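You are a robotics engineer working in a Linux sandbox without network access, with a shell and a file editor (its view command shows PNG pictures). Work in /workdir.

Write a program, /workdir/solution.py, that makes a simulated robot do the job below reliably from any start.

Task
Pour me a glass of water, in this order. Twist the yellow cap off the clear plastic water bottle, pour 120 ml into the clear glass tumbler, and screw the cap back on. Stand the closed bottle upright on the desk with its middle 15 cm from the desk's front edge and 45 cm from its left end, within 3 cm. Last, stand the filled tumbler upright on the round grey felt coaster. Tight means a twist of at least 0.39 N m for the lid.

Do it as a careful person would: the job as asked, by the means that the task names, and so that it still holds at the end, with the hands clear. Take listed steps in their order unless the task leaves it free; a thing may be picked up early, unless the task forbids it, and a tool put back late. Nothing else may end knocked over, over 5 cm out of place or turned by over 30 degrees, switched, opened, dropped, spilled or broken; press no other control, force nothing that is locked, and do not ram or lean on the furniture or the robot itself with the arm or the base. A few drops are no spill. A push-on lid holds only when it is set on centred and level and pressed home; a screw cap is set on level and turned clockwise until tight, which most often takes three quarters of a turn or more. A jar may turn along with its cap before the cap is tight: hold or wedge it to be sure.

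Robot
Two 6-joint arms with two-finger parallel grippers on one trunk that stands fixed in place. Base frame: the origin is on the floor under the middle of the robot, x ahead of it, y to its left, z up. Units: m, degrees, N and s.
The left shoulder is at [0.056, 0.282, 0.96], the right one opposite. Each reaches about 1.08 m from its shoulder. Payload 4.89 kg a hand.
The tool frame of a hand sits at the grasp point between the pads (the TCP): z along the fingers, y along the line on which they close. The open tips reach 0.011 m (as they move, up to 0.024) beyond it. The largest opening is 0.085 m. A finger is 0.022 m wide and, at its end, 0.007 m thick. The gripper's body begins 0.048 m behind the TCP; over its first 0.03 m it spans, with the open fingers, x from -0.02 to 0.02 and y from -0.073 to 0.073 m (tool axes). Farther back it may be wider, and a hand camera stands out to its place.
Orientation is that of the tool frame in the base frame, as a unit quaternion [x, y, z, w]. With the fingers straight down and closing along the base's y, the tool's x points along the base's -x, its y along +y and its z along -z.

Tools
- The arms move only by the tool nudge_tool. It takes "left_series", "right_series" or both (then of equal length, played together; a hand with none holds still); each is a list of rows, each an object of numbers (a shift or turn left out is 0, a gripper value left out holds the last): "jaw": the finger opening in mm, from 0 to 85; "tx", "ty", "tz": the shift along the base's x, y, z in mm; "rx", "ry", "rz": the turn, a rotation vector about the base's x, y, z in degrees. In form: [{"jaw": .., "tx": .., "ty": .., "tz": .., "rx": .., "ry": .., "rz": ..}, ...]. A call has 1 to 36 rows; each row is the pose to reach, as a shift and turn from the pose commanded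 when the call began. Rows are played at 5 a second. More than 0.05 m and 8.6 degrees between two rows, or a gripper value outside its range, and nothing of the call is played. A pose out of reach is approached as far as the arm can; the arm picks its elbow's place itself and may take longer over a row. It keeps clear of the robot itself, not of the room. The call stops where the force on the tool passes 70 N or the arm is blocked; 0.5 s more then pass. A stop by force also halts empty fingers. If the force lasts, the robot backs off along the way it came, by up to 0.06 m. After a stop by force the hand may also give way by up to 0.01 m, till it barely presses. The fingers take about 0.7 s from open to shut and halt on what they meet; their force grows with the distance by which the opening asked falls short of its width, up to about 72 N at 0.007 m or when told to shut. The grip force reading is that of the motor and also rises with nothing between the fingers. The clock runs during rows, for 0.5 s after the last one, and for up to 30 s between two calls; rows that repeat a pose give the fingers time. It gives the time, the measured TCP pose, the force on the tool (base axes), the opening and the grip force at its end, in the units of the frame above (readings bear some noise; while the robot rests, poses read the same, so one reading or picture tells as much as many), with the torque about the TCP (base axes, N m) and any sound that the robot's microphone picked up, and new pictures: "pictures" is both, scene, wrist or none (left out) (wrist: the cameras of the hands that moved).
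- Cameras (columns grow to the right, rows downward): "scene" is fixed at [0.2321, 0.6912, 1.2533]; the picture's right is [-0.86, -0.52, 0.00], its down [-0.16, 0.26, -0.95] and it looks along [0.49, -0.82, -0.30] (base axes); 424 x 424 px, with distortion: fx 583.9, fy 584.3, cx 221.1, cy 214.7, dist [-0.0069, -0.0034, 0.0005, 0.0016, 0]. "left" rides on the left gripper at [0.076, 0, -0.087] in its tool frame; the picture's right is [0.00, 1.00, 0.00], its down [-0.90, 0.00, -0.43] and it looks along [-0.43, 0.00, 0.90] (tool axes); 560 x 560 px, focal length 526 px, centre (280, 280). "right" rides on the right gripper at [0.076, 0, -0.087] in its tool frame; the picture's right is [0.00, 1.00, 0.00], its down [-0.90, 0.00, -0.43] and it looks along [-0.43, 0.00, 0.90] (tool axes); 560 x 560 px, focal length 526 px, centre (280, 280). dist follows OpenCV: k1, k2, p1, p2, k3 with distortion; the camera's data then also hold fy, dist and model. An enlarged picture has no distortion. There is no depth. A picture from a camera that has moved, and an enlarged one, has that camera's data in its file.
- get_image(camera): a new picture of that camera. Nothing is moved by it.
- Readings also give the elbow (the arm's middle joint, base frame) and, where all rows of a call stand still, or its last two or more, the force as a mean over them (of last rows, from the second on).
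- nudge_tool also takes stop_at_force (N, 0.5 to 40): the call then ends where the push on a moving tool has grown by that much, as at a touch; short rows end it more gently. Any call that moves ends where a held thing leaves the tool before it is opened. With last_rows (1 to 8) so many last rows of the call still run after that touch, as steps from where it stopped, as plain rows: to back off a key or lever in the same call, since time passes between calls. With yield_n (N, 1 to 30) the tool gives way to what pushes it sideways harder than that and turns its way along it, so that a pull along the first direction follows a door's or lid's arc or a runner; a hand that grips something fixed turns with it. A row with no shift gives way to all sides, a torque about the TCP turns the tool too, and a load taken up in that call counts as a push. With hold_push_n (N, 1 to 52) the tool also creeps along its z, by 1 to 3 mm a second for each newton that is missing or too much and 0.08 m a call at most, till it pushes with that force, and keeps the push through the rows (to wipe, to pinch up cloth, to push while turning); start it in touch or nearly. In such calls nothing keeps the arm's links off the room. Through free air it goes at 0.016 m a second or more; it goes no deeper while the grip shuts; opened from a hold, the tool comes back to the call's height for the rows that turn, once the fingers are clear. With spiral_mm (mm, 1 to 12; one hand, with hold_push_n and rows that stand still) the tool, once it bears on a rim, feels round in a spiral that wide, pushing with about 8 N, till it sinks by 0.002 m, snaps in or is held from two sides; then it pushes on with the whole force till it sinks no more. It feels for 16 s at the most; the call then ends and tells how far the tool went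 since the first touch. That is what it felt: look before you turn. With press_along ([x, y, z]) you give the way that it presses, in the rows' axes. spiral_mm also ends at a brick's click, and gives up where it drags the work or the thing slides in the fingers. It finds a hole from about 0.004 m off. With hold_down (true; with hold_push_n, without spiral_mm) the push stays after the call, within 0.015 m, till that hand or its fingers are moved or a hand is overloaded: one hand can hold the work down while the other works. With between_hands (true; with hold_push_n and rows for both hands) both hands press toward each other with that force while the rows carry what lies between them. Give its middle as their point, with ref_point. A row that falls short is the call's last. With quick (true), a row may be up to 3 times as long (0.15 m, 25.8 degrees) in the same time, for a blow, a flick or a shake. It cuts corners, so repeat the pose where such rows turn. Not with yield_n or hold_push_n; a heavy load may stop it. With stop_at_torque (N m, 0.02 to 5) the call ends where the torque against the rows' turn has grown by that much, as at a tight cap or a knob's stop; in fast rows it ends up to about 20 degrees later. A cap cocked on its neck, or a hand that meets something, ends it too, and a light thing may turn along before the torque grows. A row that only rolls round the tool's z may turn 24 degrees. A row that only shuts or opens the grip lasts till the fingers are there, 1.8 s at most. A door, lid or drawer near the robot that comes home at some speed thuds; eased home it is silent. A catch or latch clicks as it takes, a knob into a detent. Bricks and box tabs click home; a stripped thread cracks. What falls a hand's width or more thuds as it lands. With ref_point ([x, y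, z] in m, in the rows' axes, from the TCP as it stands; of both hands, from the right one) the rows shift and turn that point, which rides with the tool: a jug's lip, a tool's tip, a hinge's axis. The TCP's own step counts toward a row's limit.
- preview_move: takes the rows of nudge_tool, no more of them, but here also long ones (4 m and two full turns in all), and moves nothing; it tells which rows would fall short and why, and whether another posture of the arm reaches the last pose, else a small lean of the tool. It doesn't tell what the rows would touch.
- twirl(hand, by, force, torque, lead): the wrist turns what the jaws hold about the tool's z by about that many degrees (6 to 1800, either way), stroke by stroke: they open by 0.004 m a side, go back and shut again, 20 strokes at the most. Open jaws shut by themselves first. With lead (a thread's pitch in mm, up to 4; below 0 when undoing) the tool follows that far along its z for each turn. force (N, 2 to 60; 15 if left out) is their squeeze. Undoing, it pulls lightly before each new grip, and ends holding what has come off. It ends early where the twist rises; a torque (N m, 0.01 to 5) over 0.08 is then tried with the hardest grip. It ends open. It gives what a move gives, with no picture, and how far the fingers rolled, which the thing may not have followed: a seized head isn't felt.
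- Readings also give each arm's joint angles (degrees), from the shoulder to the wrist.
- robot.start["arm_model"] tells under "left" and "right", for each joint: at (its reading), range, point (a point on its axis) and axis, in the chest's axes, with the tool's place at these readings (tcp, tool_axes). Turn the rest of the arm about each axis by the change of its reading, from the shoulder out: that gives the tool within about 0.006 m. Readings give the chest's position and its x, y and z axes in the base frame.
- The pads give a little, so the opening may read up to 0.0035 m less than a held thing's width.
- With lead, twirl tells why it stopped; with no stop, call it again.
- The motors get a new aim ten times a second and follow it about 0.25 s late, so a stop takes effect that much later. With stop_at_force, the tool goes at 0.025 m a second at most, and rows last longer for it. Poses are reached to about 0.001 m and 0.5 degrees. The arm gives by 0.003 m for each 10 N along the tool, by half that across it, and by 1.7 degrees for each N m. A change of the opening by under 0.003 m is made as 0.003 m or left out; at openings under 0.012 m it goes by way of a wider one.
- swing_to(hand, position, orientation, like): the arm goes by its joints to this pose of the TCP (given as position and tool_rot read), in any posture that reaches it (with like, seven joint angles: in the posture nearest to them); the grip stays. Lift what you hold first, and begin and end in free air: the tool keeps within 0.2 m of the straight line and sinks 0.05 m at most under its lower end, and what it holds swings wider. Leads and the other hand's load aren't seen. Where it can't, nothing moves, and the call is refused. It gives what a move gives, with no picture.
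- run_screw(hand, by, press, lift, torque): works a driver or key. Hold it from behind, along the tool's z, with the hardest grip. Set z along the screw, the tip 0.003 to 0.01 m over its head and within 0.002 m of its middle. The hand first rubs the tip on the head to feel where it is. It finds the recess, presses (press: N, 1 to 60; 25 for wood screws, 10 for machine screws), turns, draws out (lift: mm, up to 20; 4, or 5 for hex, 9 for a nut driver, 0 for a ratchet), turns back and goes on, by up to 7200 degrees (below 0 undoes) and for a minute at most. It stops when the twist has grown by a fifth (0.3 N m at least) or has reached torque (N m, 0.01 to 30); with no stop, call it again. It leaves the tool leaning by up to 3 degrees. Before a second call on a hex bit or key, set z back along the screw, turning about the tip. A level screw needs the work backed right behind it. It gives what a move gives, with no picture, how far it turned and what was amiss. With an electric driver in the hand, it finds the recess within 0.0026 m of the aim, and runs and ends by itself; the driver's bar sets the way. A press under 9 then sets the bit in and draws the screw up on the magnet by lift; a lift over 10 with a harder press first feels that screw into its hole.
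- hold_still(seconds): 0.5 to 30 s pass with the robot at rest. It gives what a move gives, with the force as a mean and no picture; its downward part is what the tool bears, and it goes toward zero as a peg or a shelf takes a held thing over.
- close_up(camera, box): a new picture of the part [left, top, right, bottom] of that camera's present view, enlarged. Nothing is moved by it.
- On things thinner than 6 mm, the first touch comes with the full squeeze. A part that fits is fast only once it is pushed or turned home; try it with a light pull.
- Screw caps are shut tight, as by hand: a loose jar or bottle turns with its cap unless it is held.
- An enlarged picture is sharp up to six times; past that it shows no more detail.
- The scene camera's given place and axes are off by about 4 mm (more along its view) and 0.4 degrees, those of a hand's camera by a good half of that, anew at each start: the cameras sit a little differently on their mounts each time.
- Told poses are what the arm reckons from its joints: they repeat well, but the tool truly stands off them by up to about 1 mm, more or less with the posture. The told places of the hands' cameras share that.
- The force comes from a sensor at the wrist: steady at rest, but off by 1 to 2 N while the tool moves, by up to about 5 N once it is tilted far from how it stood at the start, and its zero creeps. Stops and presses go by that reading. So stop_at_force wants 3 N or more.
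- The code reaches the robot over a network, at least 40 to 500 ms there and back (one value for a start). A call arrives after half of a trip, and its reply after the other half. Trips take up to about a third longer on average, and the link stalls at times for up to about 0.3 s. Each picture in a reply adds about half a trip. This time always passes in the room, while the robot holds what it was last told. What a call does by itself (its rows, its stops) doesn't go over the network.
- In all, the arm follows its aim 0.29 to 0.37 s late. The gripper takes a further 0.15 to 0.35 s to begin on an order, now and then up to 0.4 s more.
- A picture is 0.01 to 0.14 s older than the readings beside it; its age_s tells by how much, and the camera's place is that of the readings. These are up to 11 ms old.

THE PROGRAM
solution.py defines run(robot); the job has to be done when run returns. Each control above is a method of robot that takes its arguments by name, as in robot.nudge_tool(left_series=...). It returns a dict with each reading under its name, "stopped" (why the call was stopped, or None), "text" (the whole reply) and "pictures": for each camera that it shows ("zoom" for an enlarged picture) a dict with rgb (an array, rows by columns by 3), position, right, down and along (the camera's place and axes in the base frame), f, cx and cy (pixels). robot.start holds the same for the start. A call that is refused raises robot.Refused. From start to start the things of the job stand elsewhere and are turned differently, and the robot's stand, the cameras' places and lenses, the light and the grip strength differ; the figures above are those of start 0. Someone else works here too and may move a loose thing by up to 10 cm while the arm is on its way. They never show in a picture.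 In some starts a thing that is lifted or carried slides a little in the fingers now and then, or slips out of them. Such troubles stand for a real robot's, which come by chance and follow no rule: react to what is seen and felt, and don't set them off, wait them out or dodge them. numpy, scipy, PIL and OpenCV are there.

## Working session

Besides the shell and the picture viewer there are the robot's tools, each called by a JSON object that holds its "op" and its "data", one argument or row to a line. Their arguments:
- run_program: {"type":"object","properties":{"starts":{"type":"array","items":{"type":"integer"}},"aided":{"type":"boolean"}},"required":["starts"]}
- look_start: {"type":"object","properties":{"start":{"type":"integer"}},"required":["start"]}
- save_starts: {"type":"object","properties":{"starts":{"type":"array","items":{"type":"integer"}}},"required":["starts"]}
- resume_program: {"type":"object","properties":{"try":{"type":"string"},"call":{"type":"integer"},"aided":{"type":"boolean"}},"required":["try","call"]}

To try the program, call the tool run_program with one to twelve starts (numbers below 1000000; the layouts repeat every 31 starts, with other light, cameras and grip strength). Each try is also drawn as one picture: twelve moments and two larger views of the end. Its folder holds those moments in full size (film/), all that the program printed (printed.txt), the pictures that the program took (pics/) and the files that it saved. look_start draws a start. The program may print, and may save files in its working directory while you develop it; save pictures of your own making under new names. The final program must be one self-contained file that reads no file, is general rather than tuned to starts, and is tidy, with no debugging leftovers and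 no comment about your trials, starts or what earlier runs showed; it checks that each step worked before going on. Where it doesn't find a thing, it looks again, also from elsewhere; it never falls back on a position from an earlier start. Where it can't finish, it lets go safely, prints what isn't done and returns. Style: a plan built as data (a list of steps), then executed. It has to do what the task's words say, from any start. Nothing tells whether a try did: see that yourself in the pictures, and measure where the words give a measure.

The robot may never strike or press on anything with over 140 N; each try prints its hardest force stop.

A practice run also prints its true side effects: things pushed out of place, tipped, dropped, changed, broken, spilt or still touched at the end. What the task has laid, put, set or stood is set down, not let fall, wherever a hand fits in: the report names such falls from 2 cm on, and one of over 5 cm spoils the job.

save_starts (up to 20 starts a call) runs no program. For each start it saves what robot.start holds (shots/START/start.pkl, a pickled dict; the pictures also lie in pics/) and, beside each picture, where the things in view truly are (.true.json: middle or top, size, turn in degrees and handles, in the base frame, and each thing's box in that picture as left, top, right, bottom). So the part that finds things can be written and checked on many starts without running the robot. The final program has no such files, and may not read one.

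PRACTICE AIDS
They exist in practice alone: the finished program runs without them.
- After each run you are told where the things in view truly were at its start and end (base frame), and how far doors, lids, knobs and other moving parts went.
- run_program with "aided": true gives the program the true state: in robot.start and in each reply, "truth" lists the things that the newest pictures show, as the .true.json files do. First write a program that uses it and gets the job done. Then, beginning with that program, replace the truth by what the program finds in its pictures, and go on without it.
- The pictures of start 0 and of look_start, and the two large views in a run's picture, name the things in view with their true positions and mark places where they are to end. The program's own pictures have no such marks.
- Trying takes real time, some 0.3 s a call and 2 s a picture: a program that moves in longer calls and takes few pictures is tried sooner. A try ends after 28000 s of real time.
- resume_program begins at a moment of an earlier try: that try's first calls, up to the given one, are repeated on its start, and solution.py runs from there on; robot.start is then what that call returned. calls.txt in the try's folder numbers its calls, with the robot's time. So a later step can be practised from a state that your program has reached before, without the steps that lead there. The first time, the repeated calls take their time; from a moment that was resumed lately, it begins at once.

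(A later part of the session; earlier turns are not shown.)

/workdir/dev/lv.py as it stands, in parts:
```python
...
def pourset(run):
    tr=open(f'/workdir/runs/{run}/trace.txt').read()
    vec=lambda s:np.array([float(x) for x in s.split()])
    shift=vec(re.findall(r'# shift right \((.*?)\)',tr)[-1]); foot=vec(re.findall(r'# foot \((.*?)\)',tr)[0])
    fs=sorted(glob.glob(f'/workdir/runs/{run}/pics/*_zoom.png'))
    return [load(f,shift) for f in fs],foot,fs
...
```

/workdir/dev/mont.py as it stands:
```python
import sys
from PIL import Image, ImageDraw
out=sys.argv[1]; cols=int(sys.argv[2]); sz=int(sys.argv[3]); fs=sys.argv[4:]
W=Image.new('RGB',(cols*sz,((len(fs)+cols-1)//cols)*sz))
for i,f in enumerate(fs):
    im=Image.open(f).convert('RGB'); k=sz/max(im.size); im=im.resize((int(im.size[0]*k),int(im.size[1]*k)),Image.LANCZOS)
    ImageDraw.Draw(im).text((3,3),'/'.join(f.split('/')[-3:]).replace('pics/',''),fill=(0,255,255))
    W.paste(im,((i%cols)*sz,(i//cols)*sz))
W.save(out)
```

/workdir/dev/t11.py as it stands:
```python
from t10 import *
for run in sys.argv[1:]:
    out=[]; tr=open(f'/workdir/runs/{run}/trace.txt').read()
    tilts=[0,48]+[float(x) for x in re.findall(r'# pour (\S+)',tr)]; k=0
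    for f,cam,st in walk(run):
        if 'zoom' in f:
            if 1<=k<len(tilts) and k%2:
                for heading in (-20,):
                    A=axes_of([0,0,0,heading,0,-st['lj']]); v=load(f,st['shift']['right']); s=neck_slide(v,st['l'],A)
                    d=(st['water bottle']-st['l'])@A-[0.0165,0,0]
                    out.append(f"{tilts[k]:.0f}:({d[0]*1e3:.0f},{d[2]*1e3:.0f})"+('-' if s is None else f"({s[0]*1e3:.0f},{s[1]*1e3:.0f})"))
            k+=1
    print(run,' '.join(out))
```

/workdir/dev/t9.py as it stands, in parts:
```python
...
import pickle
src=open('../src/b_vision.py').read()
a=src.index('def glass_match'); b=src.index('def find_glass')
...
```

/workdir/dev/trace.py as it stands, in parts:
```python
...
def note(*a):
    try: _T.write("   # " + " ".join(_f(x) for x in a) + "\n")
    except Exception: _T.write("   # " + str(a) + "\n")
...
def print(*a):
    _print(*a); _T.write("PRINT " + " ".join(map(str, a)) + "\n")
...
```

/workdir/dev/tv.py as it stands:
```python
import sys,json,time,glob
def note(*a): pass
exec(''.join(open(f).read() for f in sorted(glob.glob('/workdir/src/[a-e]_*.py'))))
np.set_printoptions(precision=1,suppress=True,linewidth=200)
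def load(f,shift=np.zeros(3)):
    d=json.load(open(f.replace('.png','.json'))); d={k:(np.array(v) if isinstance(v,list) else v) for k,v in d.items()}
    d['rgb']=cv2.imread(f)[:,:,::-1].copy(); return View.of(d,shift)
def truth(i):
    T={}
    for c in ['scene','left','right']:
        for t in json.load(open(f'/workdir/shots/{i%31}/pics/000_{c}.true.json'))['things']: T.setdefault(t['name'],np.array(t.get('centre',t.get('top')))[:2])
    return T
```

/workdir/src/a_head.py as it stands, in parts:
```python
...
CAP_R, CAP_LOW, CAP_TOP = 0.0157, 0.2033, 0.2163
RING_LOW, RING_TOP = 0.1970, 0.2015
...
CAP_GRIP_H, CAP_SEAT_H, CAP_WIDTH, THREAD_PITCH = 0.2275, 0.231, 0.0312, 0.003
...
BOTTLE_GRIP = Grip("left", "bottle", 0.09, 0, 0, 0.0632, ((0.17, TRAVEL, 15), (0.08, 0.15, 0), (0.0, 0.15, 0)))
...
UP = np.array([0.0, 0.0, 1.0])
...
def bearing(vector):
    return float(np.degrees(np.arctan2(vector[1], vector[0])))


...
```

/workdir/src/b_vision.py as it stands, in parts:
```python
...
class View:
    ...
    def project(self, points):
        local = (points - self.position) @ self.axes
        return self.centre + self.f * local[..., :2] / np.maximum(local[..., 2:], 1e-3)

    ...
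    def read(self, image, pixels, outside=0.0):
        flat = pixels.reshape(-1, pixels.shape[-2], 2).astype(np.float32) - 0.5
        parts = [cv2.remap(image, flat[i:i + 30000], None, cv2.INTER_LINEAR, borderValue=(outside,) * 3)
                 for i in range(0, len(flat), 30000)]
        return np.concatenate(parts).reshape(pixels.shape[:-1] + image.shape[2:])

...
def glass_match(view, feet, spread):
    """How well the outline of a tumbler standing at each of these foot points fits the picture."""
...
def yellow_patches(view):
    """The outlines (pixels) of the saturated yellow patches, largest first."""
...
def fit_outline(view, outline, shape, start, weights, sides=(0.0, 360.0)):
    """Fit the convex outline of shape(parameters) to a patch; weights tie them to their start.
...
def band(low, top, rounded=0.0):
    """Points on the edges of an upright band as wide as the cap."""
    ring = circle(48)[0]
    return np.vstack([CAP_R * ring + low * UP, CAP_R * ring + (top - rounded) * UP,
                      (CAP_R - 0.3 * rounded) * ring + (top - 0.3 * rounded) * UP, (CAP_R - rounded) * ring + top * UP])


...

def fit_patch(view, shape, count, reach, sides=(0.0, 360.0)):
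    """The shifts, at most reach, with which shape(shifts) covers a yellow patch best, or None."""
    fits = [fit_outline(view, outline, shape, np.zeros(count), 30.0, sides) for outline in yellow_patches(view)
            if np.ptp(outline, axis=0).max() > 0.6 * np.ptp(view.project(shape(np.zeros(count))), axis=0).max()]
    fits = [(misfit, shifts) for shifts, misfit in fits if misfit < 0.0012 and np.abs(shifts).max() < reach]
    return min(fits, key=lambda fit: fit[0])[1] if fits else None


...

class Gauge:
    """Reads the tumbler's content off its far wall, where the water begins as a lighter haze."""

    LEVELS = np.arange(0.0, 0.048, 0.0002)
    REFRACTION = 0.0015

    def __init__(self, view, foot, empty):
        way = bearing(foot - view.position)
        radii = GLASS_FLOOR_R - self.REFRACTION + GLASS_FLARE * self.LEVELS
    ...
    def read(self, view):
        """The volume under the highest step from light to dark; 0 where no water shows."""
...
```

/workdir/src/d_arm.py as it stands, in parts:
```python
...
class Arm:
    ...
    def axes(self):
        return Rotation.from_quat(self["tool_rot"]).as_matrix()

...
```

View /workdir/pics/m1.png

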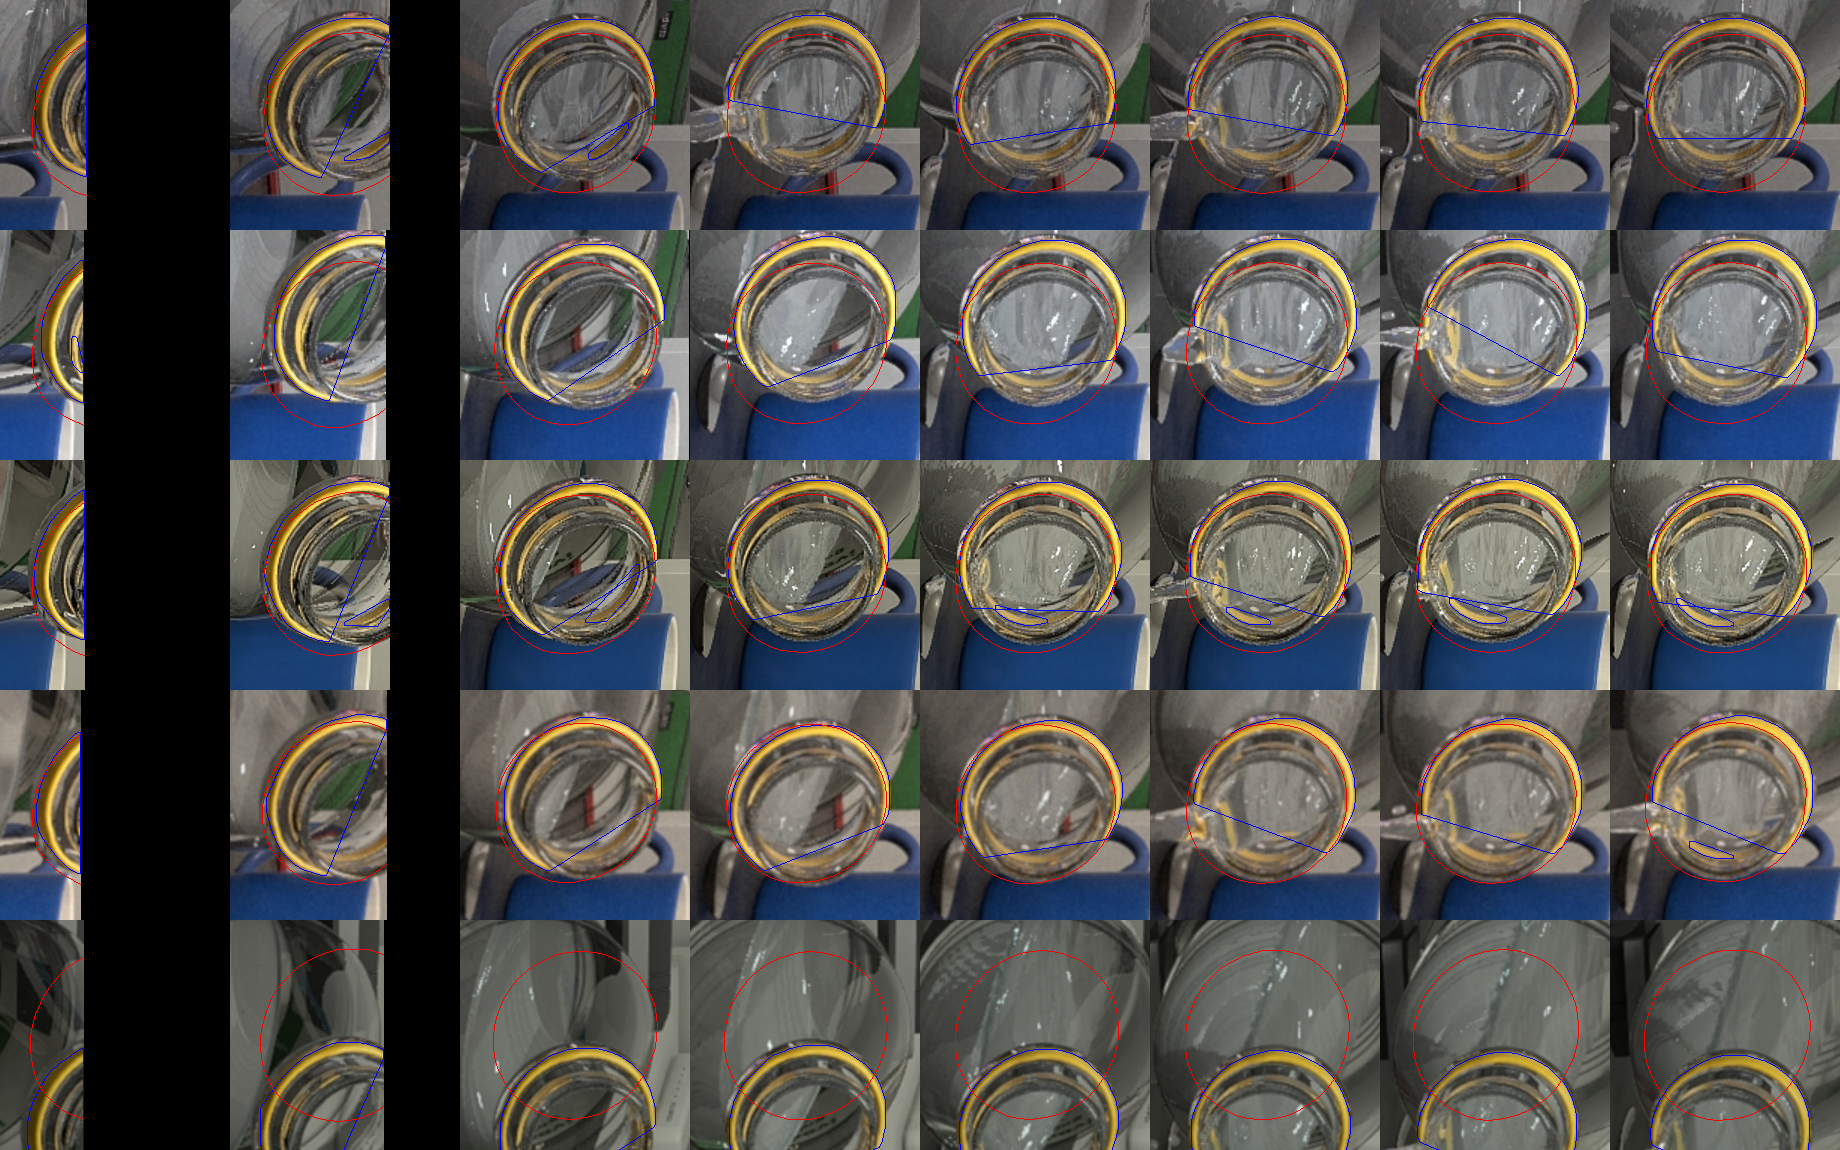

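```bash
cd /workdir; python3 - <<'E'
p='src/b_vision.py'; s=open(p).read()
a=s.index('def fit_patch'); b=s.index('class Gauge:')
s=s[:a]+'''def fit_patch(view, shape, weights, reach, sides):
    """The shifts, at most reach, with which shape(shifts) covers these sides of a yellow patch, or None."""
    start = np.zeros(len(weights))
    size = np.ptp(view.project(shape(start)), axis=0).max()
    fits = [fit_outline(view, outline, shape, start, np.array(weights), sides) for outline in yellow_patches(view)
            if np.ptp(outline, axis=0).max() > 0.7 * size]
    note("patch", fits)
    fits = [(misfit, shifts) for shifts, misfit in fits if misfit < 0.0015 and np.abs(shifts).max() < reach]
    return min(fits, key=lambda fit: fit[0])[1] if fits else None


def cap_slide(view):
    """How far the held cap has slid into the hand, in a view in the tool's frame; None if it is gone."""
    points = (CAP_GRIP_H - 0.0015) * UP - band(CAP_LOW, CAP_TOP, 0.0025)
    shifts = fit_patch(view, lambda p: points - p[0] * UP, [30.0], 0.03, (55.0, 125.0))
    return None if shifts is None else shifts[0]


def neck_slide(view, middle, axes):
    """How far the ring of a tilted bottle is off, in the holding tool's axes, or None.

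    middle is where the point that was gripped is thought to be."""
    points = band(RING_LOW, RING_TOP)[:, ::-1] - [BOTTLE_GRIP.height, 0, 0]
    ring = middle + axes @ points.mean(0)
    bare = bearing(view.project(ring) - view.project(ring + 0.01 * axes[:, 0]))
    shifts = fit_patch(view, lambda p: middle + (points + [p[0], 0, p[1]]) @ axes.T, [250.0, 30.0], 0.05,
                       (bare - 70, bare + 70))
    return None if shifts is None else np.array([shifts[0], 0.0, shifts[1]])


'''+s[b:]
open(p,'w').write(s)
E
cd dev; sed -i 's/s\[1\]\*1e3/s[2]*1e3/' t11.py; python3 t11.py 011_start{0,1,2,3} 012_start{4,5,6,7}; python3 t10.py 011_start{0,1,2,3} 012_start{4,5,6,7}; for r in 011_start{0,1,2,3} 012_start{4,5,6,7}; do tail -22 ../runs/$r/trace.txt | grep -E "#|T (tumb|grey)" | tail -8 | tr -s ' ' | cut -c1-70 | tr '\n' ';'; echo; done
```

```text
011_start0 48:(-1,-1)- 60:(-1,-1)(1,-3) 66:(-1,-2)(2,-3) 70:(-1,-1)(4,-5) 76:(-1,-2)(6,-5) 74:(-1,-1)(7,-5) 76:(-1,-1)(3,-5) 78:(-1,-2)(0,-4) 77:(-1,-2)(3,-3) 79:(-1,-2)(-0,-2) 79:(-1,-1)(-2,-3) 77:(-1,-2)(6,-4) 80:(-1,-1)(-0,-3) 82:(-1,-1)(-5,-2) 79:(-0,-1)(1,-3) 80:(-1,-1)(-7,-1) 81:(-1,-2)(-3,-3)
011_start1 48:(0,-2)- 60:(0,-2)(5,-5) 66:(1,-2)(10,-7) 70:(1,-1)(17,-8) 76:(0,-2)(32,-12) 78:(1,-2)(1,-4) 82:(0,-2)(-34,3) 83:(1,-2)(-30,2) 81:(1,-2)(-32,3) 84:(1,-2)(-24,2) 83:(1,-2)(-25,1) 84:(1,-2)(-23,1) 87:(1,-2)(-13,-1) 83:(1,-3)(6,-6) 85:(1,-2)(-19,0) 83:(1,-2)(-19,-1) 84:(0,-2)(-29,2) 86:(0,-1)(-26,2)
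011_start2 48:(1,-2)- 60:(1,-2)(1,-3) 66:(1,-2)(3,-4) 70:(1,-2)(1,-4) 76:(1,-2)(2,-4) 78:(1,-2)(3,-4) 80:(1,-3)(-0,-4) 79:(1,-2)(4,-4) 82:(1,-2)(2,-5) 81:(2,-2)(1,-3) 81:(1,-2)(6,-5) 84:(0,-2)(4,-4)
011_start3 48:(-1,-1)- 60:(-2,-2)(0,-3) 66:(-1,-1)(5,-3) 70:(-1,-1)(8,-4) 76:(-1,-2)(11,-6) 78:(-2,-0)(10,-5) 82:(-1,-1)(-19,2) 82:(-2,-1)(-19,2) 80:(-1,-1)(-13,2) 83:(-2,-1)(-16,1) 82:(-1,-1)(-14,1) 83:(-1,-1)(-18,1) 84:(-1,-1)(-15,2) 85:(-1,-1)(-13,0) 86:(-1,-1)(-11,1)
012_start4 48:(-1,-0)- 60:(-1,0)(-3,-1) 66:(-1,0)(-1,-1) 70:(-1,0)(-1,-1) 72:(-1,-0)(-4,0) 76:(-0,0)(-2,-0) 78:(-1,0)(2,-2) 82:(-1,-0)(5,-2) 82:(-1,1)(-3,-0) 83:(-2,1)(6,-2) 84:(-1,0)(3,-2) 85:(-0,0)(5,-2) 85:(-1,0)(3,-2) 85:(-1,0)(3,-2) 86:(-1,0)(3,-2)
012_start5 48:(-0,-0)- 60:(-1,0)(2,-1) 66:(-0,-0)(6,-2) 70:(-0,0)(9,-2) 72:(-1,0)(12,-3) 76:(-0,0)(25,-7) 78:(-0,-0)(30,-8) 82:(-1,0)(-30,6) 82:(-0,-0)(-25,6) 83:(-1,-0)(-23,5) 84:(-1,0)(-19,4) 84:(-1,0)(-19,5) 85:(-1,0)(-17,4)
012_start6 48:(-0,-1)- 60:(-0,-1)(3,-3) 66:(-1,-0)(7,-3) 70:(-1,-1)(13,-5) 72:(-1,-1)(16,-6) 76:(-1,-2)(24,-8) 78:(-0,-1)(1,-2) 82:(-0,-1)(-9,1) 83:(-1,-1)(-16,3) 83:(-0,-1)(-20,4) 84:(-0,-1)(-13,2) 85:(-0,-1)(-10,1) 85:(-1,-1)(-12,2) 85:(-0,-0)(-13,2) 86:(-1,-2)(-10,1) 86:(-1,-1)(-5,-0)
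012_start7 48:(-2,5)- 60:(-2,5)(1,17) 66:(-2,5)(6,16) 70:(-3,5)(8,18) 72:(-3,5)(14,16) 76:(-2,5)(20,17) 78:(-3,5)(4,18) 82:(-3,5)(-21,20) 84:(-3,5)(-13,20) 84:(-3,5)(-14,20) 86:(-3,5)(-15,21) 86:(-2,5)(-4,20) 86:(-3,5)(-12,20) 87:(-3,5)(-14,21) 87:(-3,5)(-4,19)
011_start0 -0.9/-3.8  -1.3/-3.9  -0.4/-3.7  0.1/-3.8  0.1/-3.9
011_start1 -0.8/-3.6  7.6/3.0  6.8/3.3  7.5/3.1  6.5/3.2
011_start2 -0.5/-2.6  0.4/-2.8  -0.0/-2.6  0.3/-2.7  -0.4/-2.7
011_start3 1.9/0.9  2.7/0.7  10.1/9.0  12.8/11.7  12.8/11.7
012_start4 -0.1/-2.9  0.3/-2.4  0.6/-2.4  0.2/-2.3  2.9/-0.9
012_start5 0.1/-2.8  0.4/-3.3  0.2/-2.8  -0.0/-3.2  -0.0/-2.8
012_start6 0.8/-3.0  0.4/-3.3  0.4/-3.0  0.1/-3.1  -0.0/-3.0
012_start7 -0.1/-2.8  5.7/2.1  6.0/2.5  5.4/2.3  5.5/2.5
 # glass (0.8390 -0.0455) 0.2925; # found tumbler (0.8390 -0.0455); # set down 0.0055; # plan (); T tumbler [0.88, -0.183, 0.801] tilt 0 yaw 85.0 z [0.755, 0.847]; # glass (0.8770 -0.1830) 0.4454; # found tumbler (0.8770 -0.1830); # found coaster (0.8800 -0.1820);
 # glass (0.8330 -0.1385) 0.3868; # found tumbler (0.8330 -0.1385); # set down 0.0048; # plan (); T tumbler [0.79, -0.344, 0.801] tilt 0 yaw -19.0 z [0.755, 0.847]; # glass (0.7885 -0.3440) 0.4912; # found tumbler (0.7885 -0.3440); # found coaster (0.7880 -0.3450);
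 # glass (0.7865 -0.1790) 0.3405; # found tumbler (0.7865 -0.1790); # set down 0.0053; # plan (); T tumbler [0.677, -0.202, 0.801] tilt 0 yaw 108.0 z [0.755, 0.847]; # glass (0.6755 -0.2025) 0.4230; # found tumbler (0.6755 -0.2025); # found coaster (0.6770 -0.2030);
 # glass (0.8365 -0.1795) 0.3942; # found tumbler (0.8365 -0.1795); # set down 0.0052; # plan (); T tumbler [0.84, -0.288, 0.801] tilt 0 yaw -130.0 z [0.755, 0.847]; # glass (0.8400 -0.2895) 0.4502; # found tumbler (0.8400 -0.2895); # found coaster (0.8360 -0.2890);
 # glass (0.7845 -0.1805) 0.4072; # found tumbler (0.7845 -0.1805); # set down 0.0054; # plan (); T tumbler [0.733, -0.346, 0.801] tilt 0 yaw 95.0 z [0.755, 0.847]; # glass (0.7300 -0.3465) 0.5079; # found tumbler (0.7300 -0.3465); # found coaster (0.7290 -0.3460);
 # glass (0.8120 -0.0845) 0.3575; # found tumbler (0.8120 -0.0845); # set down 0.0054; # plan (); T tumbler [0.841, -0.324, 0.801] tilt 0 yaw -97.0 z [0.755, 0.847]; # glass (0.8400 -0.3235) 0.4520; # found tumbler (0.8400 -0.3235); # found coaster (0.8370 -0.3260);
 # glass (0.7855 -0.0700) 0.3067; # found tumbler (0.7855 -0.0700); # set down 0.0055; # plan (); T tumbler [0.677, -0.176, 0.801] tilt 0 yaw 108.0 z [0.755, 0.847]; # glass (0.6765 -0.1755) 0.4924; # found tumbler (0.6765 -0.1755); # found coaster (0.6740 -0.1770);
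 # glass (0.8730 -0.0605) 0.4227; # found tumbler (0.8730 -0.0605); # set down 0.0053; # plan (); T tumbler [0.79, -0.125, 0.801] tilt 0 yaw -163.0 z [0.755, 0.847]; # glass (0.7875 -0.1250) 0.4985; # found tumbler (0.7875 -0.1250); # found coaster (0.7860 -0.1270);
```

```bash
cd /workdir; sed -i 's/(CAP_GRIP_H - 0.0015)/(CAP_GRIP_H + 0.0015)/' src/b_vision.py; for r in 011_start{0,1,2,3} 012_start{4,5,6,7}; do grep "# glass" runs/$r/trace.txt | awk '{printf "%s ",$5}'; echo; done; python3 dev/mont.py pics/m1.png 5 380 $(ls runs/011_start0/pics/*right.png | tail -5) $(ls runs/012_start6/pics/*right.png | tail -5); grep -B12 -A6 "planning anew" runs/011_start3/trace.txt | cut -c1-170
```

```text
0.4052 0.4455 0.4601 0.4648 0.2925 0.4454 
0.4890 0.4579 0.4841 0.3615 0.4696 0.4688 0.4983 0.3868 0.4912 
0.3739 0.4269 0.5210 0.3775 0.4270 0.3933 0.4643 0.3405 0.4230 
0.4914 0.5081 0.5740 0.3712 0.5176 0.5622 0.4675 0.4438 0.5285 0.5211 0.3942 0.4502 
0.5384 0.4217 0.5490 0.4046 0.5010 0.4695 0.5173 0.4072 0.5079 
0.4579 0.3411 0.4472 0.4775 0.3575 0.4520 
0.3785 0.4494 0.4631 0.4636 0.3067 0.4924 
0.3622 0.4395 0.5951 0.4814 0.5009 0.4628 0.4973 0.4227 0.4985 
16 t=None [40] get_i {'camera': 'right'}
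   # glass (0.9150 -0.1345) 0.5081
   # found tumbler (0.9150 -0.1345)
17 t=28.1 [42] nudge  r n=6  p=[0.8201, -0.1668, 0.9001] j6=-9.3 w=0.0851 F=[1.1, -2.0, 0.4] M=[0.19, 0.17, 0.19]
18 t=None [43] get_i {'camera': 'right'}
   # glass (0.9165 -0.1345) 0.5740
   # found tumbler (0.9165 -0.1345)
19 t=29.8 [46] nudge  r n=4  p=[0.8456, -0.1583, 0.8202] j6=-8.1 w=0.0851 F=[1.2, -2.5, 1.3] M=[0.16, 0.29, 0.3]
20 t=None [47] get_i {'camera': 'right'}
      T tumbler [0.966, -0.053, 0.796] tilt 0 yaw -108.0 z [0.75, 0.842]
   # glass (0.9630 -0.0545) 0.3712
   # found tumbler (0.9630 -0.0545)
PRINT The tumbler stands elsewhere; planning anew.
   # plan ((r:tumbler (((0.9630 -0.0545) 32.0362) ((0.8360 -0.1800) 17.1857))) (l:bottle (((0.8416 0.0231) -26.9225) ((0.8010 -0.0600) -32.9341))))
21 t=33.1 [52] nudge  r n=11  p=[0.7908, -0.1748, 1.0594] j6=-10.7 w=0.0851 F=[0.4, -0.9, 0.5] M=[0.11, 0.09, 0.04]
22 t=36.0 [57] nudge  r n=11  p=[0.5005, -0.3299, 1.1501] j6=-5.7 w=0.0851 F=[-0.7, -0.6, 0.2] M=[0.09, -0.11, 0.03]
23 t=39.2 [62] nudge  r n=12  p=[0.8525, -0.1233, 1.06] j6=-21.3 w=0.0851 F=[0.1, -0.7, 1.0] M=[0.06, 0.04, 0.04]
24 t=None [63] get_i {'camera': 'right'}
   # glass (0.9630 -0.0535) 0.5176
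```

View /workdir/pics/m1.png

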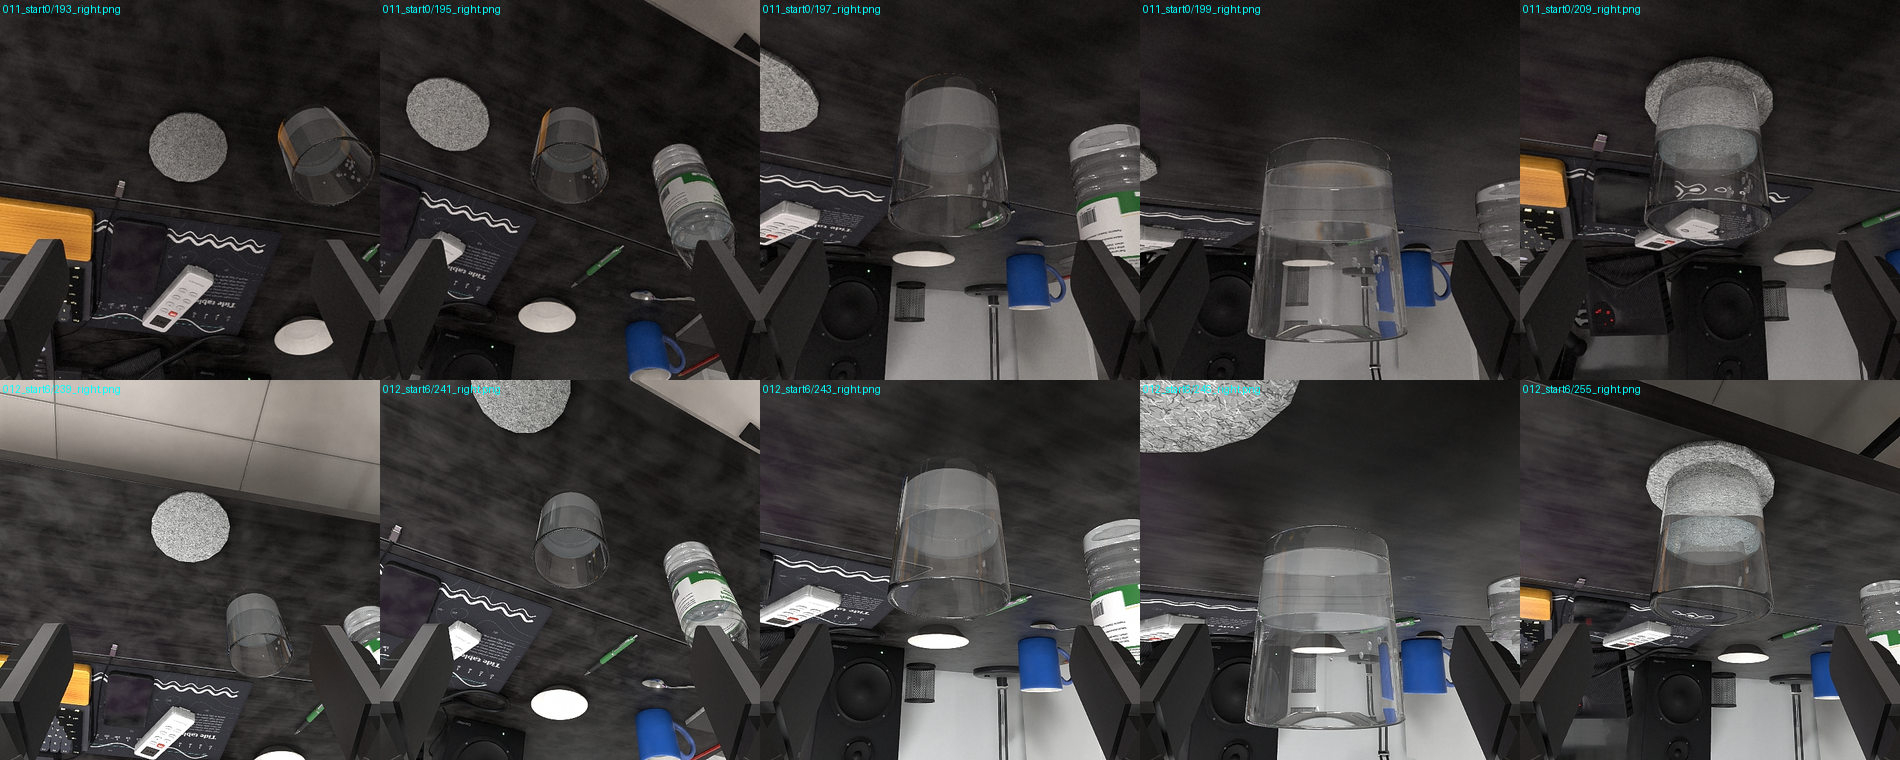

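```bash
cd /workdir/dev; python3 - <<'E'
from lv import *
for run in ['011_start0','011_start1','011_start2','011_start3','012_start4','012_start5','012_start6','012_start7']:
    V,foot,fs=pourset(run); g=Gauge(V[1],foot,True); h=Gauge(V[1],foot,False)
    print(run,[round(h.read(v)-g.read(v)) for v in V], 'fit',round(g.fit,2),'min ratio',round(min(glass_match(v,foot[None],1.5)[0] for v in V)/g.fit,2), 'moved',[round(glass_match(V[-1],foot[None]+d,1.5)[0]/g.fit,2) for d in np.array([[.005,0,0],[0,.005,0],[.02,.02,0]])])
E
```

```text
011_start0 [7, 7, 7, 7, 7, 7, 7, 7, 7, 0, 0, 0, 0, 0, 0, 0, 0, 0, 0, 0, 0, 0, 0, 1, 0, 0, 0, 0, 0, 0, 0, 0, 0, 0, 0, 0] fit 0.44 min ratio 0.87 moved [np.float64(0.22), np.float64(0.4), np.float64(0.23)]
011_start1 [7, 8, 7, 7, 7, 7, 7, 7, 7, 7, 7, 8, 7, 7, 0, 0, 0, 0, 0, 0, 0, 0, 0, 0, 0, 0, 0, 0, 0, 0, 0, 0, 0, 0, 0, 0, 0, 0, 0, 0, 0] fit 0.49 min ratio 0.85 moved [np.float64(0.35), np.float64(0.33), np.float64(0.1)]
011_start2 [6, 6, 6, 6, 7, 6, 7, 6, 6, 6, 6, 7, 0, 0, 0, 0, 0, 0, 0, 0, 0, 0, 0, 0, 0, 0] fit 0.5 min ratio 0.84 moved [np.float64(0.31), np.float64(0.28), np.float64(0.05)]
011_start3 [7, 7, 7, 7, 7, 7, 7, 7, 7, 7, 7, 7, 7, 7, 0, 0, 0, 0, 0, 0, 0, 0, 0, 0, 0, 0, 0, 0, 0, 0, 0, 0, 0] fit 0.55 min ratio 0.84 moved [np.float64(0.18), np.float64(0.36), np.float64(0.07)]
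012_start4 [5, 5, 5, 5, 6, 5, 5, 5, 5, 6, 5, 5, 5, 5, 5, 0, 0, 0, 0, 0, 0, 0, 0, 0, 0, 0, 0, 0, 0, 0, 0, 0, 0] fit 0.55 min ratio 0.89 moved [np.float64(0.2), np.float64(0.37), np.float64(-0.0)]
012_start5 [0, 0, 0, 0, 9, 0, 0, 0, 9, 0, 0, 0, 0, 6, 0, 0, 0, 0, 0, 0, 0, 0, 0, 0, 0, 0, 0, 0, 0, 0] fit 0.45 min ratio 0.87 moved [np.float64(0.29), np.float64(0.36), np.float64(0.08)]
012_start6 [8, 8, 8, 8, 8, 8, 8, 8, 8, 7, 8, 8, 8, 8, 8, 8, 0, 0, 0, 0, 0, 0, 0, 0, 0, 0, 0, 0, 0, 0, 0, 0, 1, 1, 1] fit 0.55 min ratio 0.9 moved [np.float64(0.26), np.float64(0.35), np.float64(0.1)]
012_start7 [7, 7, 7, 7, 7, 7, 7, 6, 7, 7, 7, 7, 7, 7, 7, 7, 0, 0, 0, 0, 1, 0, 0, 0, 0, 0, 0, 0, 0, 0, 0, 0, 0] fit 0.54 min ratio 0.87 moved [np.float64(0.29), np.float64(0.31), np.float64(0.16)]
```

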